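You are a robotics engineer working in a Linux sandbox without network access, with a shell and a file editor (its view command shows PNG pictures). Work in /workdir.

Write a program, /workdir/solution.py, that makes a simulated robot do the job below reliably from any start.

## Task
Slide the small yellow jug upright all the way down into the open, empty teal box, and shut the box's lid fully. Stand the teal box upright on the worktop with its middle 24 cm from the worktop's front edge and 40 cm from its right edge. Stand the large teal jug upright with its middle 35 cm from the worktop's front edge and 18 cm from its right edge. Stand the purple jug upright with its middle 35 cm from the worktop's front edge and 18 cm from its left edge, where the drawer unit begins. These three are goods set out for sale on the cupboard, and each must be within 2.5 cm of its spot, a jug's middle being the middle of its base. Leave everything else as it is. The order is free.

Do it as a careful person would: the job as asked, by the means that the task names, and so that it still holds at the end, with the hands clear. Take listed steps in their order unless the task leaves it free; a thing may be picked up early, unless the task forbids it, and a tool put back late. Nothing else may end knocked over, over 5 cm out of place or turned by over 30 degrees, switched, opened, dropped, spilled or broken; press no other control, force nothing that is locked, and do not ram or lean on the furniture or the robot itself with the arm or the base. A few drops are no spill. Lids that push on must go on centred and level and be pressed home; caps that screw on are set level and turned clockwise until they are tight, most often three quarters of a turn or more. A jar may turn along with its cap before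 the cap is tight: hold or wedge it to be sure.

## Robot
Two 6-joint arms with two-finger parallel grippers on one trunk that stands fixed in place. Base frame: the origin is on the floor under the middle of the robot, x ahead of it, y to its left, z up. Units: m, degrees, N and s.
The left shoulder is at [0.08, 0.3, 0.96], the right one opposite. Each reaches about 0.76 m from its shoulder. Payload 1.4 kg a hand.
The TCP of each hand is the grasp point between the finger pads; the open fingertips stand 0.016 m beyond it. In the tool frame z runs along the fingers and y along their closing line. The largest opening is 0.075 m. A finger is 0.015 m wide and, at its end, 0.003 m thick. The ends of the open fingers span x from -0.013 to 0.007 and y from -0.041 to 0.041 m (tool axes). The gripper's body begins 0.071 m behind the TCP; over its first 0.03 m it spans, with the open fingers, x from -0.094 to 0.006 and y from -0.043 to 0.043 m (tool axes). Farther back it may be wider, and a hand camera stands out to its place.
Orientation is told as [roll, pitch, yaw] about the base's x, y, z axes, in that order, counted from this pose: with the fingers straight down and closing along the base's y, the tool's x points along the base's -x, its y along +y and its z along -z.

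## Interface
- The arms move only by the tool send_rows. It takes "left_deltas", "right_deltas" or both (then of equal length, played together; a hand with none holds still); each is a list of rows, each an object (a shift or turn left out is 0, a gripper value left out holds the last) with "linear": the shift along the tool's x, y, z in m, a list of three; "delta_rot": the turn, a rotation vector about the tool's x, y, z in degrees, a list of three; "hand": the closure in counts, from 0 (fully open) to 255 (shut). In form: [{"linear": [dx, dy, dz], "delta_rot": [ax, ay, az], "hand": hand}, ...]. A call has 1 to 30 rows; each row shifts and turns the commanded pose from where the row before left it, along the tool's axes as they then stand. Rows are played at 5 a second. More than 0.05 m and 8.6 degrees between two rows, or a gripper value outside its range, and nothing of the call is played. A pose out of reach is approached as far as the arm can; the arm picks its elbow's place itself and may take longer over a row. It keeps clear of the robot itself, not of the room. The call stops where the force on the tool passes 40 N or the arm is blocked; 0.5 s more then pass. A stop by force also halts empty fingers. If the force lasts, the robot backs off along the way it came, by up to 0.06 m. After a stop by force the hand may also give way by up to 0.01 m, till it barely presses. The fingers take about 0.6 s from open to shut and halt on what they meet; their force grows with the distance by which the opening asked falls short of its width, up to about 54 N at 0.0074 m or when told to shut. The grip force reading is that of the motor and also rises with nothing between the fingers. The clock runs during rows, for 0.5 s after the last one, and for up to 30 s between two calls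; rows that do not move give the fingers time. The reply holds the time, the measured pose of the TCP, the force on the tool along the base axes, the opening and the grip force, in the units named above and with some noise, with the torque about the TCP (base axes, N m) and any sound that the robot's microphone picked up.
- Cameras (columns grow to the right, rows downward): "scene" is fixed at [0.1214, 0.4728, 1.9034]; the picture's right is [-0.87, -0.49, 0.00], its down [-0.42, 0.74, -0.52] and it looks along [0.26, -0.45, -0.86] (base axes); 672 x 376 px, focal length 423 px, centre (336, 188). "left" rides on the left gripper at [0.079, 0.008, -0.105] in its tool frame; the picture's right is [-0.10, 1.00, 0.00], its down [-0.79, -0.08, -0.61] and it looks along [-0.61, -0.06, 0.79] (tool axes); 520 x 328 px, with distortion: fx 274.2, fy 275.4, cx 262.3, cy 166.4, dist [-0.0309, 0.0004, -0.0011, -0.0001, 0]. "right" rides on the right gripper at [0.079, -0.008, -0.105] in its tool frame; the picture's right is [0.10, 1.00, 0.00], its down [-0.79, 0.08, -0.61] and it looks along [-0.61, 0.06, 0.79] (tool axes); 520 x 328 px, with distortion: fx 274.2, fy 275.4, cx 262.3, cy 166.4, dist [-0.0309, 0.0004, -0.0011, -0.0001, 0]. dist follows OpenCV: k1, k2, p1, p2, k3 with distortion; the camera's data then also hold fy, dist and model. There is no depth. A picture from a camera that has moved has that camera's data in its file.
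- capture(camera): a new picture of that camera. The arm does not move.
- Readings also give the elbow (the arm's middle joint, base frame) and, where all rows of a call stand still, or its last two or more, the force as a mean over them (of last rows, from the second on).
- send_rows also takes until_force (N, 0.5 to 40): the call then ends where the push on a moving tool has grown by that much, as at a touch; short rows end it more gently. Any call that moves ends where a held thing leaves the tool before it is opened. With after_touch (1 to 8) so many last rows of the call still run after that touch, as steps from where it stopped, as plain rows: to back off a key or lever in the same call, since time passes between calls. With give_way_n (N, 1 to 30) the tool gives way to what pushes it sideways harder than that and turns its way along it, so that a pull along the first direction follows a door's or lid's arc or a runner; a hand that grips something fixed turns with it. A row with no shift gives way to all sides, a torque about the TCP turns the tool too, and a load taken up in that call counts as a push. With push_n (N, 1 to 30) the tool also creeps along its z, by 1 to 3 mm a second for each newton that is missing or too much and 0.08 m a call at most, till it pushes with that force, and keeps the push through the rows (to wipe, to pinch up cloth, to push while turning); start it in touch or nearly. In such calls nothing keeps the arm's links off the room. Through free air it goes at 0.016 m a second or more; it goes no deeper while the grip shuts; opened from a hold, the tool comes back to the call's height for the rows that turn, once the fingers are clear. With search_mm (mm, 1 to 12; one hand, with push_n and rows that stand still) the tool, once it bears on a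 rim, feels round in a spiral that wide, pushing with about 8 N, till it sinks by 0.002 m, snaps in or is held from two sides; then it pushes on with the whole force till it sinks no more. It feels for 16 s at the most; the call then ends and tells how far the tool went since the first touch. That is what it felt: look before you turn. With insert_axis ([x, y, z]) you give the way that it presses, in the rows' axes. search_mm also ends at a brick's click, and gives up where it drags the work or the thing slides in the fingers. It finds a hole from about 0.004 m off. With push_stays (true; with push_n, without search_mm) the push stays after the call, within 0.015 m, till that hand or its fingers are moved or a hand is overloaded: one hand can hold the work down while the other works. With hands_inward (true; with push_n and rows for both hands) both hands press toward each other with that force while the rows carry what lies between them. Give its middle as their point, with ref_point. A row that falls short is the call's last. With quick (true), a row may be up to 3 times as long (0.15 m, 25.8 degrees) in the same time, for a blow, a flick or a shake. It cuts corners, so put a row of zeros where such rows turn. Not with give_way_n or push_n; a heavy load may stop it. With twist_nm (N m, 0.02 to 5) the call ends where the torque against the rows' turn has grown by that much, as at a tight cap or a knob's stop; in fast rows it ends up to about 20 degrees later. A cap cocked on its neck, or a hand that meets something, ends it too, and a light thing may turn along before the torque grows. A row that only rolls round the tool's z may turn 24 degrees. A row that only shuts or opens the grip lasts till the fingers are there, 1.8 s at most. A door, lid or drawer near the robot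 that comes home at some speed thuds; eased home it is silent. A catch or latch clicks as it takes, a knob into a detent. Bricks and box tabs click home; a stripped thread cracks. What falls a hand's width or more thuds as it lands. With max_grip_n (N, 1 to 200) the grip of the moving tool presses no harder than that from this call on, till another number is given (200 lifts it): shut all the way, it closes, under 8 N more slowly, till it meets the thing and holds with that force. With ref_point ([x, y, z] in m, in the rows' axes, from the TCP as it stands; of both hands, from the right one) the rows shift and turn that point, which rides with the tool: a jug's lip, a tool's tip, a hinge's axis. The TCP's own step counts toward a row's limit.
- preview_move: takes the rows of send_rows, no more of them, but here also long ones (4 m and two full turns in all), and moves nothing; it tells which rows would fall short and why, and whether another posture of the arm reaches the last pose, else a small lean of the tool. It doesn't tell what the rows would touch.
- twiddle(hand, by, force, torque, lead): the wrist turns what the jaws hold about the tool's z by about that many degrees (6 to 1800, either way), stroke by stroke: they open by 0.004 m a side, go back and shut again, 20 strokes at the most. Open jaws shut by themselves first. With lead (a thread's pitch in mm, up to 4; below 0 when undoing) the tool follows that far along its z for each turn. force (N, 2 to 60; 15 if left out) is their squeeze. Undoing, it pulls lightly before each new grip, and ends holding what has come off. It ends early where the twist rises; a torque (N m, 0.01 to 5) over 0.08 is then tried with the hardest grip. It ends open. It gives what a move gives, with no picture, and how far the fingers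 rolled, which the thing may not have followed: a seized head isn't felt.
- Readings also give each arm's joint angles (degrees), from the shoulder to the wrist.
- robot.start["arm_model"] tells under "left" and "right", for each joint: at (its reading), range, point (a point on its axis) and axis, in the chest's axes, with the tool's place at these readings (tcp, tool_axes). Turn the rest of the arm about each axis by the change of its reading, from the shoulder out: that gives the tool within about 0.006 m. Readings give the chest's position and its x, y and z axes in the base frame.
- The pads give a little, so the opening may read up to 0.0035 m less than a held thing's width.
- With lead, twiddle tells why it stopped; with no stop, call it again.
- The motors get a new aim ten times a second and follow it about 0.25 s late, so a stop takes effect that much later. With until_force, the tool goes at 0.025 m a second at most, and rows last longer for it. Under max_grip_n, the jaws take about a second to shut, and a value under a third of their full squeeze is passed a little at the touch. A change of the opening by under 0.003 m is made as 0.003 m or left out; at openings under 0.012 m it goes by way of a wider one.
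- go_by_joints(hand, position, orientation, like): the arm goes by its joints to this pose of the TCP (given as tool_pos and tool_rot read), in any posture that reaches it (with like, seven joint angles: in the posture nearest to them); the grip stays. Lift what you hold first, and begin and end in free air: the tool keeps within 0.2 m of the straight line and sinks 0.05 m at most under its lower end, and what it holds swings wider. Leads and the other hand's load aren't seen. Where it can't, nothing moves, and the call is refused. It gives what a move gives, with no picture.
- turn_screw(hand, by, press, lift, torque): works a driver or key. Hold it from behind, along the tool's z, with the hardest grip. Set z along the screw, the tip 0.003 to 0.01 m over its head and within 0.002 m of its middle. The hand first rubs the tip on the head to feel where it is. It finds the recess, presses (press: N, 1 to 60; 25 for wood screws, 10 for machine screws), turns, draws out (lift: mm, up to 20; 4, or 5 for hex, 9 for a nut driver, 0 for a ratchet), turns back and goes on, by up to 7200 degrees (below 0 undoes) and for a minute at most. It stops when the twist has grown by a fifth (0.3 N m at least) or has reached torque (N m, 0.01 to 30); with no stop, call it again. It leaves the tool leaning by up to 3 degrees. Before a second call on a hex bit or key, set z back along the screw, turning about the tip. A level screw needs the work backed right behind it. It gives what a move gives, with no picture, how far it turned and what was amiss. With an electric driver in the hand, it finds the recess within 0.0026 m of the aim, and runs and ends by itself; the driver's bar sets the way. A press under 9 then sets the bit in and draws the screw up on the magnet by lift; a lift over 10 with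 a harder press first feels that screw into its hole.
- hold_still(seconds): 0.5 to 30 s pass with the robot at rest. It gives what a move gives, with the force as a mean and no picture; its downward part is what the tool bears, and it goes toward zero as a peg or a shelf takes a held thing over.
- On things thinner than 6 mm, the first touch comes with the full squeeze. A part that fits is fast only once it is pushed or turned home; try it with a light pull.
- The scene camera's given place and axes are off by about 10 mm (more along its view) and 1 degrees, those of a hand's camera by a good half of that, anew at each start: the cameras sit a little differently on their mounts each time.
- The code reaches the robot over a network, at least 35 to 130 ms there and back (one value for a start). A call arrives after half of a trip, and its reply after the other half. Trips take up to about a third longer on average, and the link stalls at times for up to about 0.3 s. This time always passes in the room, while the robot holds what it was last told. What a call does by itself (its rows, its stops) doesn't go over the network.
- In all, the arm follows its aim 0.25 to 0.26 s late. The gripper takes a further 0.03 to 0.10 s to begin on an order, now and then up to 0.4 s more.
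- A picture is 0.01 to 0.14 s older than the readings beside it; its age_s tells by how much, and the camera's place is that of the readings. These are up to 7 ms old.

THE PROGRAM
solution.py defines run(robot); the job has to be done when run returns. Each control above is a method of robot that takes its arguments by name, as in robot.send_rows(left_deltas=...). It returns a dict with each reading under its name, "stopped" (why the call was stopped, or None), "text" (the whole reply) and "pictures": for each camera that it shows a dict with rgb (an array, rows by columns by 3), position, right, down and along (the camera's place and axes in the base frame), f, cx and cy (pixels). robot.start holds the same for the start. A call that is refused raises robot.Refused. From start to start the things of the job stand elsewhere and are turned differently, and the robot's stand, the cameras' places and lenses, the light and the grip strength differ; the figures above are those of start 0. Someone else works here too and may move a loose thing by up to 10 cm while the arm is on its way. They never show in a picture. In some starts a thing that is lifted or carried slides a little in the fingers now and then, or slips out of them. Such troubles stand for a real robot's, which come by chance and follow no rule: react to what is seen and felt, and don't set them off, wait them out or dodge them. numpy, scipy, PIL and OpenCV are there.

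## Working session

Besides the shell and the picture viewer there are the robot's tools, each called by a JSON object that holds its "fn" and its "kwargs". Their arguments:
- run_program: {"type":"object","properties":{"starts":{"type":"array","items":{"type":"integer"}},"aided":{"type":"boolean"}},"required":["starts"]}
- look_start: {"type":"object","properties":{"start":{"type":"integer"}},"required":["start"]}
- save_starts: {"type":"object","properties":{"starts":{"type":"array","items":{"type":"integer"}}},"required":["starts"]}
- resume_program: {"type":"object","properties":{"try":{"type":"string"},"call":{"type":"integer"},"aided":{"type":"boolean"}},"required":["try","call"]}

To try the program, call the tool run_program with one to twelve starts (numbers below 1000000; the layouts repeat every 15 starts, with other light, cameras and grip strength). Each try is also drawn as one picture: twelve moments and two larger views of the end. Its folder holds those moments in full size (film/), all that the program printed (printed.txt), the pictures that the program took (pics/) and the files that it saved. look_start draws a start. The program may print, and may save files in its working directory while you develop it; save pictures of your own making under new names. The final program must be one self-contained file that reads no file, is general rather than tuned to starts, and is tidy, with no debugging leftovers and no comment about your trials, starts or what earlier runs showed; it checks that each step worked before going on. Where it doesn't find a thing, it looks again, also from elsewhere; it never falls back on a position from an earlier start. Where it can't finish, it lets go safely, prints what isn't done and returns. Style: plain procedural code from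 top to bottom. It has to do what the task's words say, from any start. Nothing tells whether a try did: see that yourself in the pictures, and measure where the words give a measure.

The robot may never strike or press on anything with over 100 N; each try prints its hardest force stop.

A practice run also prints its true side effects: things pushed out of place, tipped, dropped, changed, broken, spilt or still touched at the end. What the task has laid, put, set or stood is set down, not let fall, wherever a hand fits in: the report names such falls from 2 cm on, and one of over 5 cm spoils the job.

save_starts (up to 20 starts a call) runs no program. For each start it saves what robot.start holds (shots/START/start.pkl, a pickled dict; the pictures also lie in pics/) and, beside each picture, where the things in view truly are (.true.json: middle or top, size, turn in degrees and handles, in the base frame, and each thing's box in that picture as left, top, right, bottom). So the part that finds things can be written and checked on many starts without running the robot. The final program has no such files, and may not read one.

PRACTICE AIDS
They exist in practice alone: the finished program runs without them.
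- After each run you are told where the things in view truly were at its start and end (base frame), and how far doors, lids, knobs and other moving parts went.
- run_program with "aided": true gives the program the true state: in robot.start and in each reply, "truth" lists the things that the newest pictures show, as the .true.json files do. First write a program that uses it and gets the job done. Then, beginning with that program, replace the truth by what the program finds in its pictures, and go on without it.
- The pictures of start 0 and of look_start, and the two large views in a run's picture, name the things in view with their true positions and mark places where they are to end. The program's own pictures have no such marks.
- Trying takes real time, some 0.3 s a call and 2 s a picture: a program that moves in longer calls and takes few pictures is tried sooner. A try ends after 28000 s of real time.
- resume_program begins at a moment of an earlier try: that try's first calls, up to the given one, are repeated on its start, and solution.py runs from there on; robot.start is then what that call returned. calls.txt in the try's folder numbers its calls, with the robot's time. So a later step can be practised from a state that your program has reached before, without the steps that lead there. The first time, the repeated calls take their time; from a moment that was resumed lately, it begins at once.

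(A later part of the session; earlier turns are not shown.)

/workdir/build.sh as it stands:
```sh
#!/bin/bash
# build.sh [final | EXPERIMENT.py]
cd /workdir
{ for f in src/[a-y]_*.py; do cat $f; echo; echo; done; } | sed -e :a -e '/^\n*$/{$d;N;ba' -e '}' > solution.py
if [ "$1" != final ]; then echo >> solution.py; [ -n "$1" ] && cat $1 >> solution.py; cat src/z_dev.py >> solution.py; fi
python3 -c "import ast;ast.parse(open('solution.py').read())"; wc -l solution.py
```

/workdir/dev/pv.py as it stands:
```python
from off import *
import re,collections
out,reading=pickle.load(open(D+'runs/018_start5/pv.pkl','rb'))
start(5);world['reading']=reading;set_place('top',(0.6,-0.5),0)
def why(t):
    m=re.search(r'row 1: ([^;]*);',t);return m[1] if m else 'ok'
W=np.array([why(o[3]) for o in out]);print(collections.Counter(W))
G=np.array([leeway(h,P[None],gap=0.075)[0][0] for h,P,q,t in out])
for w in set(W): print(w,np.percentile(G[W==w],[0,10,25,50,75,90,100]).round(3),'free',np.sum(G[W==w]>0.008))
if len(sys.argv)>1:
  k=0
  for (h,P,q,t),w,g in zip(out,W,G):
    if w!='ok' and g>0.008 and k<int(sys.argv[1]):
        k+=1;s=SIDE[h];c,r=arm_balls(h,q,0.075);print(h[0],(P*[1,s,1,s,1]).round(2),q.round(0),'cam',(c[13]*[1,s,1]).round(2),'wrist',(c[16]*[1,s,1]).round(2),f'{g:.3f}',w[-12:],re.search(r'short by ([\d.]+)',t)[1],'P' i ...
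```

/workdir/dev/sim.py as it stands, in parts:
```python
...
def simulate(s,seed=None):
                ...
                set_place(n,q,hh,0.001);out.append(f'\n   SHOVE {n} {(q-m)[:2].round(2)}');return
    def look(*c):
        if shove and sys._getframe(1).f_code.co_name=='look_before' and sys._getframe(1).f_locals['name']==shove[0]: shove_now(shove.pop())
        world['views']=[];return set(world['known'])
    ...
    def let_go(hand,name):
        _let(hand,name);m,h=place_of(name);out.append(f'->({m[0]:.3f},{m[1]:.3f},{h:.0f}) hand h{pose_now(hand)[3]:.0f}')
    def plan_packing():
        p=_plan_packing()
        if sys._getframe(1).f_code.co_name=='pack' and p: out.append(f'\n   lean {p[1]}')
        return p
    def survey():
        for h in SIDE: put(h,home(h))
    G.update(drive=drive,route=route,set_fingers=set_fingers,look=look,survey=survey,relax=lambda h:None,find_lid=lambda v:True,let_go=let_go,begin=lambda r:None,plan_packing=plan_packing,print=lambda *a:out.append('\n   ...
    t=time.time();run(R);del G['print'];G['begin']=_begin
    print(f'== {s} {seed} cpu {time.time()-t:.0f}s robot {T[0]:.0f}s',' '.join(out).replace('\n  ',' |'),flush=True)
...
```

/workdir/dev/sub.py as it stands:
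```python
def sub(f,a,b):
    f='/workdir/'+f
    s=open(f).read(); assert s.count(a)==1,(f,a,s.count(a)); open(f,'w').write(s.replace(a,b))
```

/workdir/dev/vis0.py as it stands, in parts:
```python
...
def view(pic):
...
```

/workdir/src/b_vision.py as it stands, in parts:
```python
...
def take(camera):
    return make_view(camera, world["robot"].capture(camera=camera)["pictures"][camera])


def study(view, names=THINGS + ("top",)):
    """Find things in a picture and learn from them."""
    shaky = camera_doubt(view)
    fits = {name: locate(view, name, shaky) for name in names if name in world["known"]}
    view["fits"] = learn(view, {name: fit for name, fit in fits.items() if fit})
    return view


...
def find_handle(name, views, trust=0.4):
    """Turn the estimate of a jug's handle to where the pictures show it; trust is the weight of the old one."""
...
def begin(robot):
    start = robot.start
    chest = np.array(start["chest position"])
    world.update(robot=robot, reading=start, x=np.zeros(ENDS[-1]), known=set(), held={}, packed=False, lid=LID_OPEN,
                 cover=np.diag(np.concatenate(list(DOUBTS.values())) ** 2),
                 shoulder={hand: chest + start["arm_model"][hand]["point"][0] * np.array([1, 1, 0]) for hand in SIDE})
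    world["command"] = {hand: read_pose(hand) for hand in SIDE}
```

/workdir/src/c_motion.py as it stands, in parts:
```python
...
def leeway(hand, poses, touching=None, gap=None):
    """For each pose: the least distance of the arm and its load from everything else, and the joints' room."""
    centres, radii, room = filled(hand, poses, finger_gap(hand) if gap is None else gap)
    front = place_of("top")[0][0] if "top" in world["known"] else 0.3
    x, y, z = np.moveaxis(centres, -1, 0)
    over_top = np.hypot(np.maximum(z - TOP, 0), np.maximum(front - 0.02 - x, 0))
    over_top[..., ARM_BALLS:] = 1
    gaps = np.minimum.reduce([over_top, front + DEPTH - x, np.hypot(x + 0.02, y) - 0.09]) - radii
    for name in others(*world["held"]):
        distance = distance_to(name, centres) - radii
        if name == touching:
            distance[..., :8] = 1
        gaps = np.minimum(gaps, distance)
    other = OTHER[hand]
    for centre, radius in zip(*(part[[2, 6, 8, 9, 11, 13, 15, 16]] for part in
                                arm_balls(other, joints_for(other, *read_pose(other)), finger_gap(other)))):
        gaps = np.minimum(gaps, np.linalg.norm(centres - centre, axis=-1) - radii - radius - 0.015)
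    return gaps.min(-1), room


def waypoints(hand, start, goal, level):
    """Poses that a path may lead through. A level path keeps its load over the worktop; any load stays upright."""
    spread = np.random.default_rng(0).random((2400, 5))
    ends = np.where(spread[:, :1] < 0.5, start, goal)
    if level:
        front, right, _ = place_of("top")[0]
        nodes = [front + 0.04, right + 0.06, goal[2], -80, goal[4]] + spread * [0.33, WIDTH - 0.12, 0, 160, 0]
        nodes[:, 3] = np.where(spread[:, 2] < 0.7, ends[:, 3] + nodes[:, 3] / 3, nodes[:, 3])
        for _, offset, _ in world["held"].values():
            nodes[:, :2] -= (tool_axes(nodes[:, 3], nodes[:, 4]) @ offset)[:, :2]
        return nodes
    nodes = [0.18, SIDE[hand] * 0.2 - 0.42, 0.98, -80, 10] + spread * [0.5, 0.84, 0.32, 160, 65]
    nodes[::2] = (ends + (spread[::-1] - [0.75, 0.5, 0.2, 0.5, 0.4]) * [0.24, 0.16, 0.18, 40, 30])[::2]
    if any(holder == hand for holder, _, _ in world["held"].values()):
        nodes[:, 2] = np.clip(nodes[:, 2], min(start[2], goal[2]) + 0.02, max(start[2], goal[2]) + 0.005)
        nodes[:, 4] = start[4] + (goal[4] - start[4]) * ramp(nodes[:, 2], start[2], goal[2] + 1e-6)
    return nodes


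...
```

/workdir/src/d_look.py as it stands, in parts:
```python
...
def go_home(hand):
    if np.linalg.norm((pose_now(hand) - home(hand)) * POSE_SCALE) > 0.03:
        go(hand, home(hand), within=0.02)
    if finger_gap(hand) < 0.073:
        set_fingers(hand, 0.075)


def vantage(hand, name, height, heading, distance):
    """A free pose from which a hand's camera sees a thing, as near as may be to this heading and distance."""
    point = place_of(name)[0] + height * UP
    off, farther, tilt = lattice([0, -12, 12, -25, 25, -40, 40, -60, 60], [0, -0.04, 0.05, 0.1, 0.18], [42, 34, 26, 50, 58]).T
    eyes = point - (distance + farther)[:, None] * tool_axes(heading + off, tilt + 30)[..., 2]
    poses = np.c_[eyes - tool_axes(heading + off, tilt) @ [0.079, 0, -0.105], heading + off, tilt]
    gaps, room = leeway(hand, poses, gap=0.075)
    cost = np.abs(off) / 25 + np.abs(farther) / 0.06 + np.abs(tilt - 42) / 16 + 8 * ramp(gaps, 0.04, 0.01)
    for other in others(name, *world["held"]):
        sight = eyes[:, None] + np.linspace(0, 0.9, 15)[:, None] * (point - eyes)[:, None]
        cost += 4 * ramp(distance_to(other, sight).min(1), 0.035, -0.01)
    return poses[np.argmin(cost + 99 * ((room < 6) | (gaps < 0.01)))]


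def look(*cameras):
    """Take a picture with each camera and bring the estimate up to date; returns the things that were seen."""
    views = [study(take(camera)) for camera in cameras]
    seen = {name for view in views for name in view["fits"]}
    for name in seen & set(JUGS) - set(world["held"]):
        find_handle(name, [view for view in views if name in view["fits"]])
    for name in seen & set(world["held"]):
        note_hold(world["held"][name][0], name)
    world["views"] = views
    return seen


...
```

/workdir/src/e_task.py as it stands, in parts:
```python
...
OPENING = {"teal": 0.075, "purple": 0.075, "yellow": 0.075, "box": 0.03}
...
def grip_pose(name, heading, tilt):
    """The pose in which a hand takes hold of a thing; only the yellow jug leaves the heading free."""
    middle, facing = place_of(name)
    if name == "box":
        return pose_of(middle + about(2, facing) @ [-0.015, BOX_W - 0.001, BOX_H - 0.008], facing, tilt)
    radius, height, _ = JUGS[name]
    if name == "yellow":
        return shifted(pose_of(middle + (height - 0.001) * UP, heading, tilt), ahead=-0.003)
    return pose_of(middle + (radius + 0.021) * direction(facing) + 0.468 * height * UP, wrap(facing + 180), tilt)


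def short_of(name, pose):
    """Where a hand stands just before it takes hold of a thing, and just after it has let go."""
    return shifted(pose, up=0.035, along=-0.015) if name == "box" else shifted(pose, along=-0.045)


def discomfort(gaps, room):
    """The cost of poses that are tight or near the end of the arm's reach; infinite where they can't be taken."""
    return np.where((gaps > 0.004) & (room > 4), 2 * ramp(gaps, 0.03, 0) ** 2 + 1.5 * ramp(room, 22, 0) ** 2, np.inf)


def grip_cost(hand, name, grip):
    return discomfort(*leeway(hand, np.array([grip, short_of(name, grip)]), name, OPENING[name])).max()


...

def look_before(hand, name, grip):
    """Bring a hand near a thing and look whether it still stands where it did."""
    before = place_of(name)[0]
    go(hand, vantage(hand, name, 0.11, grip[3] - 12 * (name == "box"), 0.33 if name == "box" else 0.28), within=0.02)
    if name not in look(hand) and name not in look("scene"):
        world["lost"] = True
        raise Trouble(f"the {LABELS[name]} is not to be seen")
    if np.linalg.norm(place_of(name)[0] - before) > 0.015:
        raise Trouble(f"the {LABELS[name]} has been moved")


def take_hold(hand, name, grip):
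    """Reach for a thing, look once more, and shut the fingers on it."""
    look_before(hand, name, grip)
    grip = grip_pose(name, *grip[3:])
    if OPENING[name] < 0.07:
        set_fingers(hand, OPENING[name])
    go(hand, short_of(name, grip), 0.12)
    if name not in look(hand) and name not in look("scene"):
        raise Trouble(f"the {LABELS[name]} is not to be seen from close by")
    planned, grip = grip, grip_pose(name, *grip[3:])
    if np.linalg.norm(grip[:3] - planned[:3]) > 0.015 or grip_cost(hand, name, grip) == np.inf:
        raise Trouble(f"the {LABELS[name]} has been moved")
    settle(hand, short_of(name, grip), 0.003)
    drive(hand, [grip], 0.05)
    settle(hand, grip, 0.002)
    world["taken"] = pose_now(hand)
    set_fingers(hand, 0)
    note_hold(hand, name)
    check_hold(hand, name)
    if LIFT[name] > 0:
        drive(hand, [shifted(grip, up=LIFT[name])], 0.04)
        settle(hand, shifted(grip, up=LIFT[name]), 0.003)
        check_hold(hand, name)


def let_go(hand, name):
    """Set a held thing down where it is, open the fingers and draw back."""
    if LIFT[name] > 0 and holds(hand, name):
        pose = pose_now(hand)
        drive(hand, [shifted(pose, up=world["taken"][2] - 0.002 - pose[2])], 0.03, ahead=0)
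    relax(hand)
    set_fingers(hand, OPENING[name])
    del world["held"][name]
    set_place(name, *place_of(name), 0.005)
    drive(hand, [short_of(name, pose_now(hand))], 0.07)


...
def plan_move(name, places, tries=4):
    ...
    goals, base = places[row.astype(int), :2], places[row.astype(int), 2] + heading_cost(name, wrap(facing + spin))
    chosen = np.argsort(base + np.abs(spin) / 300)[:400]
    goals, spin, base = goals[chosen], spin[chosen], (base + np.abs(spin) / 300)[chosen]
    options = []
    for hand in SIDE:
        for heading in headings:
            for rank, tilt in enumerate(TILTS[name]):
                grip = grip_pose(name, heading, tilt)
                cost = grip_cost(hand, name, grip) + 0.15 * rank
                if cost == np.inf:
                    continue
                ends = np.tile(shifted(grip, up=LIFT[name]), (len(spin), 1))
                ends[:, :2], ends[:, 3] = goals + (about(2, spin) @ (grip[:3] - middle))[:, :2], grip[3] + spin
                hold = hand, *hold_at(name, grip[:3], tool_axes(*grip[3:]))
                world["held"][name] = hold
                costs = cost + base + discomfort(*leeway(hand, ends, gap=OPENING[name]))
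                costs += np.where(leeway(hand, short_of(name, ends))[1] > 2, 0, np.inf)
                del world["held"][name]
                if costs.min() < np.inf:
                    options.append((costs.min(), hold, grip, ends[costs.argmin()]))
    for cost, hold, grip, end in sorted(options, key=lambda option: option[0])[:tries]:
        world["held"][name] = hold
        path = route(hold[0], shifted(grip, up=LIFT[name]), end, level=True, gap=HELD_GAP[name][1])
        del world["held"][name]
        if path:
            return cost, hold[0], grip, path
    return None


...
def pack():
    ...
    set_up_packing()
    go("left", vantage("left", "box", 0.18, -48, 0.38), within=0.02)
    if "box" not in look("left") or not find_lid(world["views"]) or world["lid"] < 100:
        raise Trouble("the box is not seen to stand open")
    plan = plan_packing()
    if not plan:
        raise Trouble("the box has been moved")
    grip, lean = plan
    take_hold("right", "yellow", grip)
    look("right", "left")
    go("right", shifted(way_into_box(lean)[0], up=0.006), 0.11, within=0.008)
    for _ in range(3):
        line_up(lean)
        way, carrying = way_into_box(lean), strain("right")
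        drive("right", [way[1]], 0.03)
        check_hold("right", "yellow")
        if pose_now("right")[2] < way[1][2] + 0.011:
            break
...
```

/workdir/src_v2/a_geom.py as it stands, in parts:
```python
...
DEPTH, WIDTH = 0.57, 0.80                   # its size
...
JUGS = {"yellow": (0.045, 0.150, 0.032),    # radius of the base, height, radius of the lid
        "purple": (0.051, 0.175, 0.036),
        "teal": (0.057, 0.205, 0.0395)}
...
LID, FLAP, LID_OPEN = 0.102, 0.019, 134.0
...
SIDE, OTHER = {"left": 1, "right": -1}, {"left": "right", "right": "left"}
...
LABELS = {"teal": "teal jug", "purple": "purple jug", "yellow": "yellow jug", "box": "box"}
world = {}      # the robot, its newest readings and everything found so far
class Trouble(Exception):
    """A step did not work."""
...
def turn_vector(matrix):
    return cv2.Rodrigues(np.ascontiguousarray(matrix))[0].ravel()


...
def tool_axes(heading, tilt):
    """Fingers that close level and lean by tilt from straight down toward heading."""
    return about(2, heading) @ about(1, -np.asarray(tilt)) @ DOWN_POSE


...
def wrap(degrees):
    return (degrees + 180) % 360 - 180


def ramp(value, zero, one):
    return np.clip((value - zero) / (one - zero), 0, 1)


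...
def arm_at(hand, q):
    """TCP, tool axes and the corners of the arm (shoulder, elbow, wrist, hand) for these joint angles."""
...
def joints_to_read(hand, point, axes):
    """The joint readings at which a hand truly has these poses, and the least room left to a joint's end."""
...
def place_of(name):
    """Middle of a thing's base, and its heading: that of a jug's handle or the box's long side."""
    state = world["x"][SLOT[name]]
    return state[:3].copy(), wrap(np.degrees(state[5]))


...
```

```bash
cd /workdir/dev; python3 - <<'EOF'
from sub import sub
sub('src/c_motion.py','''    gaps = np.minimum.reduce([over_top, front + DEPTH - x, np.hypot(x + 0.02, y) - 0.09]) - radii
''','''    shoulders = [np.linalg.norm(centres - shoulder, axis=-1) - 0.075 for shoulder in world["shoulder"].values()]
    gaps = np.minimum.reduce([over_top, front + DEPTH - x, np.hypot(x + 0.02, y) - 0.09, *shoulders]) - radii
''')
sub('src/c_motion.py','- radii - radius - 0.015)','- radii - radius - 0.035)')
sub('src/c_motion.py','''def waypoints(''','''def in_reach(hand, poses):
    """Ask the robot whether a hand can go through these poses without meeting the robot itself."""
    poses, rows, (point, axes) = np.array(poses), [], world["command"][hand]
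    q = joints_to_read(hand, poses[:, :3], tool_axes(poses[:, 3], poses[:, 4]))[0]
    for target, target_axes in zip(*arm_at(hand, q)[:2]):
        rows.append({"linear": ((target - point) @ axes).tolist(),
                     "delta_rot": np.degrees(turn_vector(axes.T @ target_axes)).tolist()})
        point, axes = target, target_axes
    return "fall short" not in world["robot"].preview_move(**{hand + "_deltas": rows})["text"]


def waypoints(''')
sub('src/e_task.py','''        if path:
            return cost''','''        if path and in_reach(hold[0], [short_of(name, grip), grip, *path]):
            return cost''')
sub('src/e_task.py','''                cost = grip_cost(hand, name, grip) + 0.15 * rank
''','''                cost = grip_cost(hand, name, grip) + 0.15 * rank + world["failed"].count((name, hand, tilt))
''')
sub('src/e_task.py','''    take_hold(hand, name, grip)
    path[-1][:2]''','''    look_before(hand, name, grip)
    world["failed"].append((name, hand, grip[4]))       # a grip that fails is less likely to be chosen again
    take_hold(hand, name, grip)
    path[-1][:2]''')
sub('src/e_task.py','''    let_go(hand, name)
    go_home(hand)
    if name not in look(hand, "scene") and name not in look(OTHER[hand]):''','''    let_go(hand, name)
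    world["failed"].pop()
    go_home(hand)
    if name not in look(hand, "scene", at=name) and name not in look(OTHER[hand], at=name):''')
sub('src/e_task.py','''    """Reach for a thing, look once more, and shut the fingers on it."""
    look_before(hand, name, grip)
''','''    """Reach for a thing, look once more, and shut the fingers on it."""
''')
sub('src/e_task.py','''    take_hold("right", "yellow", grip)
''','''    look_before("right", "yellow", grip)
    take_hold("right", "yellow", grip)
''')
sub('src/e_task.py','''    before = place_of(name)[0]
''','''    middle, facing = place_of(name)
''')
sub('src/e_task.py','''    if name not in look(hand) and name not in look("scene"):
        world["lost"] = True''','''    if name not in look(hand, at=name) and name not in look("scene"):
        world["lost"] = True''')
sub('src/e_task.py','''    if np.linalg.norm(place_of(name)[0] - before) > 0.015:
''','''    if np.linalg.norm(place_of(name)[0] - middle) > 0.015 or abs(wrap(place_of(name)[1] - facing)) > 14:
''')
sub('src/e_task.py','''    if name not in look(hand) and name not in look("scene"):
        raise Trouble(f"the {LABELS[name]} is not to be seen from close by")''','''    if name not in look(hand, at=name) and name not in look("scene"):
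        raise Trouble(f"the {LABELS[name]} is not to be seen from close by")''')
sub('src/d_look.py','''def look(*cameras):
    """Take a picture with each camera and bring the estimate up to date; returns the things that were seen."""
    views = [study(take(camera)) for camera in cameras]
    seen = {name for view in views for name in view["fits"]}
    for name in seen & set(JUGS) - set(world["held"]):
        find_handle(name, [view for view in views if name in view["fits"]])
''','''def look(*cameras, at=None):
    """Take a picture with each camera and bring the estimate up to date; returns the things that were seen.
    A jug's handle is sought anew if the look is meant for that jug, or if it has been moved."""
    before = {name: place_of(name)[0] for name in JUGS}
    views = [study(take(camera)) for camera in cameras]
    seen = {name for view in views for name in view["fits"]}
    for name in seen & set(JUGS) - set(world["held"]):
        if name == at or np.linalg.norm(place_of(name)[0] - before[name]) > 0.012:
            find_handle(name, [view for view in views if name in view["fits"]])
''')
sub('src/d_look.py','''    return poses[np.argmin(cost + 99 * ((room < 6) | (gaps < 0.01)))]''','''    best = poses[np.argsort(cost + 99 * ((room < 6) | (gaps < 0.01)))[:8]]
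    return next((pose for pose in best if in_reach(hand, [pose])), best[0])''')
sub('src/b_vision.py','''held={}, packed=False, lid=LID_OPEN,
                 cover''','''held={}, failed=[], packed=False,
                 lid=LID_OPEN, cover''')
sub('dev/sim.py','def look(*c):','def look(*c,at=None):')
sub('dev/sim.py','G.update(drive=drive,','G.update(in_reach=lambda h,p:True,drive=drive,')
EOF
python3 pv.py 10; (OMP_NUM_THREADS=1 python3 sim.py 0 1 2 3 4 5 6 7 > /tmp/s1 &  OMP_NUM_THREADS=1 python3 sim.py 8 9 10 11 12 13 14 > /tmp/s2; wait); cat /tmp/s1 /tmp/s2 | sed 's/ hand h[-0-9]*//g; s/  */ /g' | cut -c1-420
```

```text
Counter({np.str_('ok'): 882, np.str_('the arm would meet the other arm'): 9, np.str_("the arm would meet the robot's body"): 9})
ok [-0.058  0.031  0.069  0.121  0.153  0.181  0.254] free 852
the arm would meet the other arm [-0.042 -0.017 -0.009 -0.004  0.01   0.012  0.02 ] free 4
the arm would meet the robot's body [-0.023 -0.023 -0.023 -0.015  0.003  0.006  0.018] free 1
r [  0.19  -0.16   0.96 -14.5   23.34] [77. 47. 28. 94. 21. 60.] cam [ 0.08 -0.14  1.03] wrist [ 0.16 -0.14  1.21] 0.020 he other arm 0.003 
l [  0.29  -0.28   0.94 -31.53  59.94] [-76.  49.  46.  34. -37. -26.] cam [ 0.18 -0.21  0.93] wrist [ 0.17 -0.16  1.11] 0.008 he other arm 0.048 
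r [  0.2   -0.17   0.95 -14.89  22.89] [76. 51. 24. 94. 20. 59.] cam [ 0.09 -0.14  1.02] wrist [ 0.18 -0.15  1.2 ] 0.010 he other arm 0.013 
r [  0.23  -0.28   0.94 -66.19  50.76] [75. 41. 55. 33.  7.  5.] cam [ 0.18 -0.16  0.95] wrist [ 0.18 -0.13  1.13] 0.010 he other arm 0.017 
r [ 0.24  0.32  0.98 45.52 72.9 ] [ 49. -30. 131.  95.  72. 106.] cam [0.15 0.23 0.93] wrist [0.15 0.2  1.14] 0.018 robot's body 0.04 P
== 0 None cpu 7s robot 130s | r:teal h0 t62 ->(0.665,-0.270,-180) | r:yellow h10 t55 ->(0.440,-0.380,-169) | l:box h-0 t58 ->(0.440,-0.125,5) | lean 7 | r:yellow h10 t50 (route 7 g18) (route 3 g7) | r:box h5 t58 ->(0.555,-0.050,5) | lid right h15.0 t70.0 c0.8 | l:purple h0 t62 ->(0.665,0.170,-180) | Done.
== 1 None cpu 6s robot 137s | r:teal h0 t62 ->(0.715,-0.220,-180) | r:yellow h20 t63 ->(0.475,-0.340,7) | l:box h-0 t58 ->(0.450,-0.125,5) | lean 7 | r:yellow h5 t50 (route 5 g18) | l:box h5 t58 ->(0.605,-0.000,5) | lid right h15.0 t70.0 c0.8 | l:purple h0 t62 ->(0.715,0.220,-180) | Done.
== 2 None cpu 7s robot 134s | r:teal h0 t62 ->(0.715,-0.270,-170) | r:yellow h0 t45 ->(0.450,-0.380,10) | l:box h-0 t58 ->(0.450,-0.125,5) | lean 7 | r:yellow h10 t50 (route 6 g18) | l:box h5 t65 ->(0.605,-0.050,5) | lid right h15.0 t70.0 c0.8 | l:purple h-0 t62 ->(0.715,0.170,-180) | Done.
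== 3 None cpu 7s robot 136s | r:teal h-0 t62 ->(0.715,-0.270,-180) | r:yellow h60 t45 ->(0.450,-0.380,7) | l:box h0 t58 ->(0.450,-0.125,5) | lean 7 | r:yellow h5 t50 (route 6 g18) | l:box h5 t65 ->(0.605,-0.050,5) | lid right h15.0 t70.0 c0.8 | l:purple h0 t62 ->(0.715,0.170,-180) | Done.
== 4 None cpu 7s robot 130s | r:teal h-0 t62 ->(0.715,-0.320,-165) | r:yellow h-0 t45 ->(0.450,-0.380,12) | l:box h-0 t58 ->(0.450,-0.125,5) | lean 7 | r:yellow h10 t50 (route 6 g18) | r:box h5 t58 ->(0.605,-0.100,5) | lid right h15.0 t70.0 c0.8 | l:purple h0 t62 ->(0.715,0.120,-180) | Done.
== 5 None cpu 52s robot 146s (route 3 g26) | r:teal h0 t62 ->(0.665,-0.320,-155) | r:yellow h-40 t45 ->(0.440,-0.380,12) (route 3 g14) (route 3 g23) (route 3 g22) (route 4 g28) (route 4 g36) (route 4 g30) (route 5 g27) (route 5 g30) (noroute 6s) (route 6 g9) (noroute 6s) (noroute 6s) (route 3 g27) (route 5 g30) | r:purple h0 t62 ->(0.380,0.122,-180) (route 3 g22) | l:box h-0 t58 ->(0.440,-0.125,5) | lean 7 | r:yellow
== 6 None cpu 8s robot 134s | r:teal h-0 t62 ->(0.765,-0.320,-180) | r:yellow h20 t45 ->(0.500,-0.380,6) | l:box h-0 t65 ->(0.500,-0.125,5) | lean 7 | r:yellow h5 t54 (route 5 g18) | r:box h5 t65 ->(0.655,-0.100,5) | lid right h15.0 t70.0 c0.8 | l:purple h-0 t62 ->(0.765,0.120,-180) | Done.
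== 7 None cpu 8s robot 130s | r:teal h-0 t62 ->(0.715,-0.270,-170) | r:yellow h10 t45 ->(0.450,-0.380,7) (route 3 g22) | l:box h0 t58 ->(0.450,-0.125,5) | lean 7 | r:yellow h5 t50 (route 6 g18) | r:box h5 t65 ->(0.605,-0.050,5) | lid right h15.0 t70.0 c0.8 | l:purple h-0 t62 ->(0.715,0.170,-180) | Done.
== 8 None cpu 7s robot 132s | r:teal h-0 t62 ->(0.715,-0.220,-165) | r:yellow h10 t45 ->(0.450,-0.340,9) | l:box h-0 t58 ->(0.450,-0.125,5) | lean 7 | r:yellow h10 t50 (route 6 g18) | l:box h5 t58 ->(0.605,0.000,5) | lid right h15.0 t70.0 c0.8 | l:purple h-0 t62 ->(0.715,0.220,-180) | Done.
== 9 None cpu 7s robot 131s | r:teal h-0 t62 ->(0.715,-0.320,-170) | r:yellow h-0 t45 ->(0.450,-0.380,9) | l:box h-0 t58 ->(0.450,-0.125,5) | lean 7 | r:yellow h10 t50 (route 6 g18) | r:box h5 t58 ->(0.605,-0.100,5) | lid right h15.0 t70.0 c0.8 | l:purple h-0 t62 ->(0.715,0.120,-180) | Done.
== 10 None cpu 7s robot 134s (route 3 g23) | r:teal h-0 t62 ->(0.715,-0.220,-135) | r:yellow h40 t45 ->(0.450,-0.340,-166) | l:box h-0 t58 ->(0.450,-0.125,5) | lean 7 | r:yellow h15 t50 (route 6 g18) (route 3 g7) | l:box h5 t58 ->(0.605,-0.000,5) | lid right h15.0 t70.0 c0.8 | l:purple h0 t62 ->(0.715,0.220,-180) | Done.
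== 11 None cpu 8s robot 131s | r:teal h0 t62 ->(0.715,-0.320,-180) | r:yellow h-0 t45 ->(0.450,-0.380,-166) | l:box h0 t58 ->(0.450,-0.125,5) | lean 7 | r:yellow h15 t50 (route 6 g18) (route 3 g7) | r:box h5 t58 ->(0.605,-0.100,5) | lid right h15.0 t70.0 c0.8 | l:purple h0 t62 ->(0.715,0.120,-180) | Done.
== 12 None cpu 7s robot 132s (route 3 g40) | r:teal h-0 t62 ->(0.715,-0.370,-140) | r:yellow h-40 t45 ->(0.450,-0.380,14) | l:box h0 t65 ->(0.450,-0.125,5) | lean 7 | r:yellow h15 t50 (route 6 g18) | r:box h5 t58 ->(0.605,-0.150,5) | lid right h15.0 t70.0 c0.8 | l:purple h-0 t62 ->(0.715,0.070,-180) | Done.
== 13 None cpu 8s robot 135s | r:teal h0 t62 ->(0.765,-0.270,-170) | r:yellow h20 t45 ->(0.500,-0.380,-168) | l:box h-0 t65 ->(0.500,-0.125,5) | lean 7 | r:yellow h10 t54 (route 6 g18) | r:box h5 t65 ->(0.655,-0.050,10) | lid right h15.0 t70.0 c0.8 | l:purple h0 t62 ->(0.765,0.170,-180) | Done.
== 14 None cpu 7s robot 134s | r:teal h-0 t62 ->(0.765,-0.270,-180) | r:yellow h70 t55 ->(0.500,-0.380,-167) | l:box h0 t65 ->(0.500,-0.125,5) | lean 7 | r:yellow h15 t54 (route 6 g18) | r:box h5 t65 ->(0.655,-0.050,10) | lid right h15.0 t70.0 c0.8 | l:purple h0 t62 ->(0.765,0.170,-180) | Done.
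```

```bash
cd /workdir/dev; python3 - <<'EOF'
from sub import sub
sub('src/e_task.py','''    return discomfort(*leeway(hand, np.array([grip, short_of(name, grip)]), name, OPENING[name])).max()''','''    across = 1.5 * ramp(-SIDE[hand] * grip[1], 0.08, 0.2)
    return across + discomfort(*leeway(hand, np.array([grip, short_of(name, grip)]), name, OPENING[name])).max()''')
EOF
OMP_NUM_THREADS=1 python3 sim.py 5 | sed 's/ hand h[-0-9]*//g; s/(route[^)]*)//g; s/  */ /g' | cut -c1-620; cd ..; ./build.sh
```

```text
== 5 None cpu 63s robot 142s | r:teal h0 t62 ->(0.665,-0.320,-155) | r:yellow h-40 t45 ->(0.440,-0.380,12) (noroute 6s) (noroute 7s) (noroute 10s) | l:purple h0 t62 ->(0.380,0.122,-180) | l:box h-0 t58 ->(0.440,-0.125,5) | lean 7 | r:yellow h10 t50 | r:box h5 t58 ->(0.555,-0.100,5) | lid right h15.0 t70.0 c0.8 | l:purple h0 t62 ->(0.665,0.120,-180) | Done.
1635 solution.py
```

{"fn": "run_program", "kwargs": {"starts": [200,201,202,203,204,205,206,207,208,209,210,211]}}

```text
start 200: the program ran to its end; ended at 322 s after 207 calls; force stops 0; side effects: none; picture: runs/019_start200/film.png
truly, at the start (base frame, m): small vacuum jug middle [0.539, -0.25, 0.945], turned -28.0 degrees; small jug box middle [0.578, 0.146, 0.966], turned -180.0 degrees; store cupboard worktop top [0.598, -0.1, 0.87], turned -90.0 degrees; small jug box lid middle [0.578, 0.058, 1.103], turned to 133.6 degrees (shut 0.0, open 170.0); large vacuum jug middle [0.437, -0.402, 0.972], turned -180.0 degrees; medium vacuum jug middle [0.394, 0.19, 0.957], turned -180.0 degrees; medium jug lid middle [0.41, 0.19, 1.04], turned 180.0 degrees; large jug lid middle [0.453, -0.402, 1.07], turned 180.0 degrees; small jug lid middle [0.525, -0.242, 1.015],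 turned -28.0 degrees
truly, at the end (base frame, m): small jug box middle [0.563, -0.095, 0.966], turned -179.0 degrees; small jug box lid middle [0.563, -0.094, 1.061], turned to -0.0 degrees (shut 0.0, open 170.0); large vacuum jug middle [0.653, -0.322, 0.972], turned -157.0 degrees; medium vacuum jug middle [0.65, 0.114, 0.957], turned -177.0 degrees; large jug lid middle [0.668, -0.316, 1.07], turned -157.0 degrees
truly, parts that move: small jug box lid turns from 0 (shut) to 170 (open) degrees: 133.6 at the start, -0 to 170 on the way, -0 at the end
Done.

start 201: the program ran to its end; ended at 258 s after 184 calls; force stops 0; side effects: none; picture: runs/019_start201/film.png
truly, at the start (base frame, m): small vacuum jug middle [0.584, -0.166, 0.945], turned 46.0 degrees; small jug box middle [0.596, 0.008, 0.966], turned -180.0 degrees; store cupboard worktop top [0.698, -0.1, 0.87], turned -90.0 degrees; small jug box lid middle [0.596, -0.08, 1.103], turned to 133.6 degrees (shut 0.0, open 170.0); large vacuum jug middle [0.525, -0.408, 0.972], turned -180.0 degrees; medium vacuum jug middle [0.47, 0.136, 0.957], turned -180.0 degrees; medium jug lid middle [0.486, 0.136, 1.04], turned 180.0 degrees; large jug lid middle [0.541, -0.408, 1.07], turned 180.0 degrees; small jug lid middle [0.573, -0.178, 1.015], turned 46.0 degrees; right store cupboard door middle [0.447, -0.299, 0.491], turned to 0.0 degrees (shut 0.0, open 108.0)
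truly, at the end (base frame, m): small jug box middle [0.651, -0.099, 0.966], turned -178.0 degrees; small jug box lid middle [0.65, -0.098, 1.061], turned to -0.0 degrees (shut 0.0, open 170.0); large vacuum jug middle [0.749, -0.324, 0.972], turned 179.0 degrees; medium vacuum jug middle [0.749, 0.111, 0.957], turned -176.0 degrees
truly, parts that move: small jug box lid turns from 0 (shut) to 170 (open) degrees: 133.6 at the start, -0 to 146.9 on the way, -0 at the end; right store cupboard door turns from 0 (shut) to 108 (open) degrees: 0 at the start, 0 to 0 on the way, 0 at the end
Done.

start 202: the program ran to its end; ended at 251 s after 183 calls; force stops 0; side effects: none; picture: runs/019_start202/film.png
truly, at the start (base frame, m): small vacuum jug middle [0.531, -0.188, 0.945], turned -3.0 degrees; small jug box middle [0.528, 0.023, 0.966], turned -180.0 degrees; store cupboard worktop top [0.648, -0.05, 0.87], turned -90.0 degrees; small jug box lid middle [0.528, -0.065, 1.103], turned to 133.6 degrees (shut 0.0, open 170.0); large vacuum jug middle [0.472, -0.374, 0.972], turned -180.0 degrees; medium vacuum jug middle [0.461, 0.288, 0.957], turned -180.0 degrees; medium jug lid middle [0.477, 0.288, 1.04], turned 180.0 degrees; large jug lid middle [0.488, -0.374, 1.07], turned 180.0 degrees; right store cupboard door middle [0.397, -0.249, 0.491], turned to 0.0 degrees (shut 0.0, open 108.0); left store cupboard door middle [0.397, 0.149, 0.491], turned to 0.0 degrees (shut 0.0, open 108.0)
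truly, at the end (base frame, m): small jug box middle [0.605, -0.054, 0.966], turned -180.0 degrees; small jug box lid middle [0.605, -0.053, 1.061], turned to -0.0 degrees (shut 0.0, open 170.0); large vacuum jug middle [0.701, -0.277, 0.972], turned -172.0 degrees; medium vacuum jug middle [0.7, 0.175, 0.957], turned -179.0 degrees
truly, parts that move: small jug box lid turns from 0 (shut) to 170 (open) degrees: 133.6 at the start, -0 to 154.3 on the way, -0 at the end; right store cupboard door turns from 0 (shut) to 108 (open) degrees: 0 at the start, 0 to 0 on the way, 0 at the end; left store cupboard door turns from 0 (shut) to 108 (open) degrees: 0 at the start, 0 to 0 on the way, 0 at the end
Done.

start 203: the program ran to its end; ended at 262 s after 185 calls; force stops 0; side effects: none; picture: runs/019_start203/film.png
truly, at the start (base frame, m): small vacuum jug middle [0.538, -0.128, 0.945], turned -31.0 degrees; small jug box middle [0.52, 0.069, 0.966], turned -180.0 degrees; store cupboard worktop top [0.648, 0.0, 0.87], turned -90.0 degrees; small jug box lid middle [0.52, -0.019, 1.103], turned to 133.6 degrees (shut 0.0, open 170.0); large vacuum jug middle [0.455, -0.335, 0.972], turned -180.0 degrees; medium vacuum jug middle [0.498, 0.263, 0.957], turned -180.0 degrees; medium jug lid middle [0.514, 0.263, 1.04], turned 180.0 degrees; large jug lid middle [0.471, -0.335, 1.07], turned 180.0 degrees; small jug lid middle [0.524, -0.12, 1.015], turned -31.0 degrees; right store cupboard door middle [0.397, -0.199, 0.491], turned to 0.0 degrees (shut 0.0, open 108.0); left store cupboard door middle [0.397, 0.199, 0.491], turned to 0.0 degrees (shut 0.0, open 108.0)
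truly, at the end (base frame, m): small jug box middle [0.608, -0.002, 0.966], turned -175.0 degrees; small jug box lid middle [0.607, -0.001, 1.061], turned to -0.0 degrees (shut 0.0, open 170.0); large vacuum jug middle [0.702, -0.224, 0.972], turned -167.0 degrees; medium vacuum jug middle [0.698, 0.218, 0.957], turned -176.0 degrees
truly, parts that move: small jug box lid turns from 0 (shut) to 170 (open) degrees: 133.6 at the start, -0 to 170 on the way, -0 at the end; right store cupboard door turns from 0 (shut) to 108 (open) degrees: 0 at the start, 0 to 0 on the way, 0 at the end; left store cupboard door turns from 0 (shut) to 108 (open) degrees: 0 at the start, 0 to 0 on the way, 0 at the end
Done.

start 204: the program ran to its end; ended at 250 s after 178 calls; force stops 0; side effects: none; picture: runs/019_start204/film.png
truly, at the start (base frame, m): small vacuum jug middle [0.556, -0.205, 0.945], turned 59.0 degrees; small jug box middle [0.584, 0.093, 0.966], turned -180.0 degrees; small jug box lid middle [0.584, 0.005, 1.103], turned to 133.6 degrees (shut 0.0, open 170.0); large vacuum jug middle [0.508, -0.367, 0.972], turned -180.0 degrees; medium vacuum jug middle [0.461, 0.251, 0.957], turned -180.0 degrees; medium jug lid middle [0.477, 0.251, 1.04], turned 180.0 degrees; small jug lid middle [0.548, -0.219, 1.015], turned 59.0 degrees; large jug lid middle [0.524, -0.367, 1.07], turned 180.0 degrees; top supply unit drawer middle [0.582, 0.62, 0.744], slid to 0.0 (shut 0.0, open 0.445); right store cupboard door middle [0.397, -0.299, 0.491], turned to 0.0 degrees (shut 0.0, open 108.0); microfibre cloth middle [0.647, 0.621, 0.873], its own corners [[0.824, 0.464, 0.873], [0.803, 0.786, 0.875], [0.48, 0.772, 0.873], [0.501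, 0.45, 0.875]], 100% lying open
truly, at the end (base frame, m): small jug box middle [0.606, -0.098, 0.966], turned -179.0 degrees; small jug box lid middle [0.606, -0.097, 1.061], turned to -0.0 degrees (shut 0.0, open 170.0); large vacuum jug middle [0.7, -0.324, 0.972], turned -172.0 degrees; medium vacuum jug middle [0.7, 0.125, 0.957], turned -178.0 degrees
truly, parts that move: small jug box lid turns from 0 (shut) to 170 (open) degrees: 133.6 at the start, -0 to 170 on the way, -0 at the end; top supply unit drawer slides from 0 (shut) to 445 (open) mm: 0 at the start, 0 to 0 on the way, 0 at the end; right store cupboard door turns from 0 (shut) to 108 (open) degrees: 0 at the start, 0 to 0 on the way, 0 at the end
Done.

start 205: the program ran to its end; ended at 252 s after 176 calls; force stops 0; side effects: none; picture: runs/019_start205/film.png
truly, at the start (base frame, m): small vacuum jug middle [0.564, -0.184, 0.945], turned -86.0 degrees; small jug box middle [0.594, 0.119, 0.966], turned -180.0 degrees; small jug box lid middle [0.594, 0.031, 1.103], turned to 133.6 degrees (shut 0.0, open 170.0); large vacuum jug middle [0.518, -0.319, 0.972], turned -180.0 degrees; medium vacuum jug middle [0.468, 0.332, 0.957], turned -180.0 degrees; medium jug lid middle [0.484, 0.332, 1.04], turned 180.0 degrees; small jug lid middle [0.563, -0.168, 1.015], turned -86.0 degrees; large jug lid middle [0.534, -0.319, 1.07], turned 180.0 degrees; right store cupboard door middle [0.397, -0.199, 0.491], turned to 0.0 degrees (shut 0.0, open 108.0); left store cupboard door middle [0.397, 0.199, 0.491], turned to 0.0 degrees (shut 0.0, open 108.0)
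truly, at the end (base frame, m): small jug box middle [0.606, -0.002, 0.966], turned -175.0 degrees; small jug box lid middle [0.606, -0.001, 1.061], turned to -0.0 degrees (shut 0.0, open 170.0); large vacuum jug middle [0.709, -0.23, 0.972], turned -136.0 degrees; medium vacuum jug middle [0.699, 0.224, 0.957], turned -180.0 degrees
truly, parts that move: small jug box lid turns from 0 (shut) to 170 (open) degrees: 133.6 at the start, -0 to 170 on the way, -0 at the end; right store cupboard door turns from 0 (shut) to 108 (open) degrees: 0 at the start, 0 to 0 on the way, 0 at the end; left store cupboard door turns from 0 (shut) to 108 (open) degrees: 0 at the start, 0 to 0 on the way, 0 at the end
Done.

start 206: the program ran to its end; ended at 250 s after 172 calls; force stops 0; side effects: none; picture: runs/019_start206/film.png
truly, at the start (base frame, m): small vacuum jug middle [0.52, -0.205, 0.945], turned -126.0 degrees; small jug box middle [0.57, 0.008, 0.966], turned -180.0 degrees; store cupboard worktop top [0.648, -0.1, 0.87], turned -90.0 degrees; small jug box lid middle [0.57, -0.08, 1.103], turned to 133.6 degrees (shut 0.0, open 170.0); large vacuum jug middle [0.454, -0.397, 0.972], turned -180.0 degrees; medium vacuum jug middle [0.431, 0.217, 0.957], turned -180.0 degrees; medium jug lid middle [0.447, 0.217, 1.04], turned 180.0 degrees; large jug lid middle [0.47, -0.397, 1.07], turned 180.0 degrees; small jug lid middle [0.53, -0.192, 1.015], turned -126.0 degrees; right store cupboard door middle [0.397, -0.299, 0.491], turned to 0.0 degrees (shut 0.0, open 108.0); top supply unit drawer middle [0.582, 0.62, 0.744], slid to 0.0 (shut 0.0, open 0.445)
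truly, at the end (base frame, m): small jug box middle [0.609, -0.098, 0.966], turned -175.0 degrees; small jug box lid middle [0.609, -0.097, 1.061], turned to -0.0 degrees (shut 0.0, open 170.0); large vacuum jug middle [0.699, -0.328, 0.972], turned -180.0 degrees; medium vacuum jug middle [0.699, 0.117, 0.957], turned -177.0 degrees
truly, parts that move: small jug box lid turns from 0 (shut) to 170 (open) degrees: 133.6 at the start, -0 to 165.1 on the way, -0 at the end; right store cupboard door turns from 0 (shut) to 108 (open) degrees: 0 at the start, 0 to 0 on the way, 0 at the end; top supply unit drawer slides from 0 (shut) to 445 (open) mm: 0 at the start, 0 to 0 on the way, 0 at the end
Done.

start 207: the program ran to its end; ended at 266 s after 182 calls; force stops 0; side effects: none; picture: runs/019_start207/film.png
truly, at the start (base frame, m): small vacuum jug middle [0.577, -0.314, 0.945], turned -66.0 degrees; small jug box middle [0.625, -0.048, 0.966], turned -180.0 degrees; store cupboard worktop top [0.648, -0.15, 0.87], turned -90.0 degrees; small jug box lid middle [0.625, -0.136, 1.103], turned to 133.6 degrees (shut 0.0, open 170.0); large vacuum jug middle [0.495, -0.486, 0.972], turned -180.0 degrees; medium vacuum jug middle [0.542, 0.187, 0.957], turned -180.0 degrees; small jug lid middle [0.57, -0.299, 1.015], turned -66.0 degrees; medium jug lid middle [0.558, 0.187, 1.04], turned 180.0 degrees; large jug lid middle [0.511, -0.486, 1.07], turned 180.0 degrees; right store cupboard door middle [0.397, -0.349, 0.491], turned to 0.0 degrees (shut 0.0, open 108.0); top supply unit drawer middle [0.582, 0.57, 0.744], slid to 0.0 (shut 0.0, open 0.445); microfibre cloth middle [0.647, 0.571, 0.873], its own corners [[0.824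, 0.414, 0.873], [0.803, 0.736, 0.875], [0.48, 0.722, 0.873], [0.501, 0.4, 0.875]], 100% lying open
truly, at the end (base frame, m): small jug box middle [0.606, -0.147, 0.966], turned -179.0 degrees; small jug box lid middle [0.606, -0.146, 1.061], turned to -0.0 degrees (shut 0.0, open 170.0); large vacuum jug middle [0.705, -0.379, 0.972], turned -141.0 degrees; medium vacuum jug middle [0.698, 0.07, 0.957], turned -175.0 degrees
truly, parts that move: small jug box lid turns from 0 (shut) to 170 (open) degrees: 133.6 at the start, -0 to 148.6 on the way, -0 at the end; right store cupboard door turns from 0 (shut) to 108 (open) degrees: 0 at the start, 0 to 0 on the way, 0 at the end; top supply unit drawer slides from 0 (shut) to 445 (open) mm: 0 at the start, 0 to 0 on the way, 0 at the end
Done.

start 208: the program ran to its end; ended at 254 s after 178 calls; force stops 0; side effects: none; picture: runs/019_start208/film.png
truly, at the start (base frame, m): small vacuum jug middle [0.554, -0.193, 0.945], turned -108.0 degrees; small jug box middle [0.589, 0.075, 0.966], turned -180.0 degrees; store cupboard worktop top [0.698, -0.05, 0.87], turned -90.0 degrees; small jug box lid middle [0.589, -0.013, 1.103], turned to 133.6 degrees (shut 0.0, open 170.0); large vacuum jug middle [0.484, -0.389, 0.972], turned -180.0 degrees; medium vacuum jug middle [0.468, 0.304, 0.957], turned -180.0 degrees; medium jug lid middle [0.484, 0.304, 1.04], turned 180.0 degrees; large jug lid middle [0.5, -0.389, 1.07], turned 180.0 degrees; small jug lid middle [0.559, -0.177, 1.015], turned -108.0 degrees; right store cupboard door middle [0.447, -0.249, 0.491], turned to 0.0 degrees (shut 0.0, open 108.0); left store cupboard door middle [0.447, 0.149, 0.491],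 turned to 0.0 degrees (shut 0.0, open 108.0)
truly, at the end (base frame, m): small jug box middle [0.654, -0.046, 0.966], turned -169.0 degrees; small jug box lid middle [0.654, -0.045, 1.061], turned to -0.0 degrees (shut 0.0, open 170.0); large vacuum jug middle [0.754, -0.278, 0.972], turned -171.0 degrees; medium vacuum jug middle [0.75, 0.173, 0.957], turned -179.0 degrees
truly, parts that move: small jug box lid turns from 0 (shut) to 170 (open) degrees: 133.6 at the start, -0 to 170 on the way, -0 at the end; right store cupboard door turns from 0 (shut) to 108 (open) degrees: 0 at the start, 0 to 0 on the way, 0 at the end; left store cupboard door turns from 0 (shut) to 108 (open) degrees: 0 at the start, 0 to 0 on the way, 0 at the end
Done.

start 209: the program ran to its end; ended at 287 s after 208 calls; force stops 0; side effects: none; picture: runs/019_start209/film.png
truly, at the start (base frame, m): small vacuum jug middle [0.57, -0.142, 0.945], turned -97.0 degrees; small jug box middle [0.582, 0.012, 0.966], turned -180.0 degrees; small jug box lid middle [0.582, -0.076, 1.103], turned to 133.6 degrees (shut 0.0, open 170.0); large vacuum jug middle [0.526, -0.316, 0.972], turned -180.0 degrees; medium vacuum jug middle [0.501, 0.155, 0.957], turned -180.0 degrees; medium jug lid middle [0.517, 0.155, 1.04], turned 180.0 degrees; large jug lid middle [0.542, -0.316, 1.07], turned 180.0 degrees; right store cupboard door middle [0.447, -0.249, 0.491], turned to 0.0 degrees (shut 0.0, open 108.0); left store cupboard door middle [0.447, 0.149, 0.491], turned to 0.0 degrees (shut 0.0, open 108.0)
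truly, at the end (base frame, m): small jug box middle [0.655, -0.047, 0.966], turned -170.0 degrees; small jug box lid middle [0.655, -0.046, 1.061], turned to -0.0 degrees (shut 0.0, open 170.0); large vacuum jug middle [0.748, -0.273, 0.972], turned 180.0 degrees; medium vacuum jug middle [0.745, 0.166, 0.957], turned 180.0 degrees
truly, parts that move: small jug box lid turns from 0 (shut) to 170 (open) degrees: 133.6 at the start, -0 to 170 on the way, -0 at the end; right store cupboard door turns from 0 (shut) to 108 (open) degrees: 0 at the start, 0 to 0 on the way, 0 at the end; left store cupboard door turns from 0 (shut) to 108 (open) degrees: 0 at the start, 0 to 0 on the way, 0 at the end
Trouble: the box is not in the right hand.
Done.

start 210: the program ran to its end; ended at 251 s after 179 calls; force stops 0; side effects: none; picture: runs/019_start210/film.png
truly, at the start (base frame, m): small vacuum jug middle [0.49, -0.094, 0.945], turned 151.0 degrees; small jug box middle [0.541, 0.079, 0.966], turned -180.0 degrees; store cupboard worktop top [0.598, -0.05, 0.87], turned -90.0 degrees; small jug box lid middle [0.541, -0.009, 1.103], turned to 133.6 degrees (shut 0.0, open 170.0); large vacuum jug middle [0.401, -0.329, 0.972], turned -180.0 degrees; medium vacuum jug middle [0.467, 0.274, 0.957], turned -180.0 degrees; medium jug lid middle [0.483, 0.274, 1.04], turned 180.0 degrees; large jug lid middle [0.417, -0.329, 1.07], turned 180.0 degrees; small jug lid middle [0.504, -0.102, 1.015], turned 151.0 degrees
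truly, at the end (base frame, m): small jug box middle [0.555, -0.049, 0.966], turned -174.0 degrees; small jug box lid middle [0.555, -0.048, 1.061], turned to -0.0 degrees (shut 0.0, open 170.0); large vacuum jug middle [0.65, -0.275, 0.972], turned 179.0 degrees; medium vacuum jug middle [0.65, 0.169, 0.957], turned -176.0 degrees; large jug lid middle [0.666, -0.275, 1.07], turned 179.0 degrees
truly, parts that move: small jug box lid turns from 0 (shut) to 170 (open) degrees: 133.6 at the start, -0 to 170 on the way, -0 at the end
Done.

start 211: the program ran to its end; ended at 250 s after 178 calls; force stops 0; side effects: none; picture: runs/019_start211/film.png
truly, at the start (base frame, m): small vacuum jug middle [0.585, 0.03, 0.945], turned -33.0 degrees; small jug box middle [0.624, 0.188, 0.966], turned -180.0 degrees; small jug box lid middle [0.624, 0.1, 1.103], turned to 133.6 degrees (shut 0.0, open 170.0); large vacuum jug middle [0.514, -0.27, 0.972], turned -180.0 degrees; medium vacuum jug middle [0.515, 0.32, 0.957], turned -180.0 degrees; medium jug lid middle [0.531, 0.32, 1.04], turned 180.0 degrees; large jug lid middle [0.53, -0.27, 1.07], turned 180.0 degrees; small jug lid middle [0.571, 0.039, 1.015], turned -33.0 degrees; right store cupboard door middle [0.397, -0.199, 0.491], turned to 0.0 degrees (shut 0.0, open 108.0); left store cupboard door middle [0.397, 0.199, 0.491], turned to 0.0 degrees (shut 0.0, open 108.0)
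truly, at the end (base frame, m): small jug box middle [0.609, -0.004, 0.966], turned -179.0 degrees; small jug box lid middle [0.609, -0.003, 1.061], turned to -0.0 degrees (shut 0.0, open 170.0); large vacuum jug middle [0.7, -0.224, 0.972], turned 179.0 degrees; medium vacuum jug middle [0.699, 0.221, 0.957], turned -180.0 degrees
truly, parts that move: small jug box lid turns from 0 (shut) to 170 (open) degrees: 133.6 at the start, -0 to 150.1 on the way, -0 at the end; right store cupboard door turns from 0 (shut) to 108 (open) degrees: 0 at the start, 0 to 0 on the way, 0 at the end; left store cupboard door turns from 0 (shut) to 108 (open) degrees: 0 at the start, 0 to 0 on the way, 0 at the end
Done.
```

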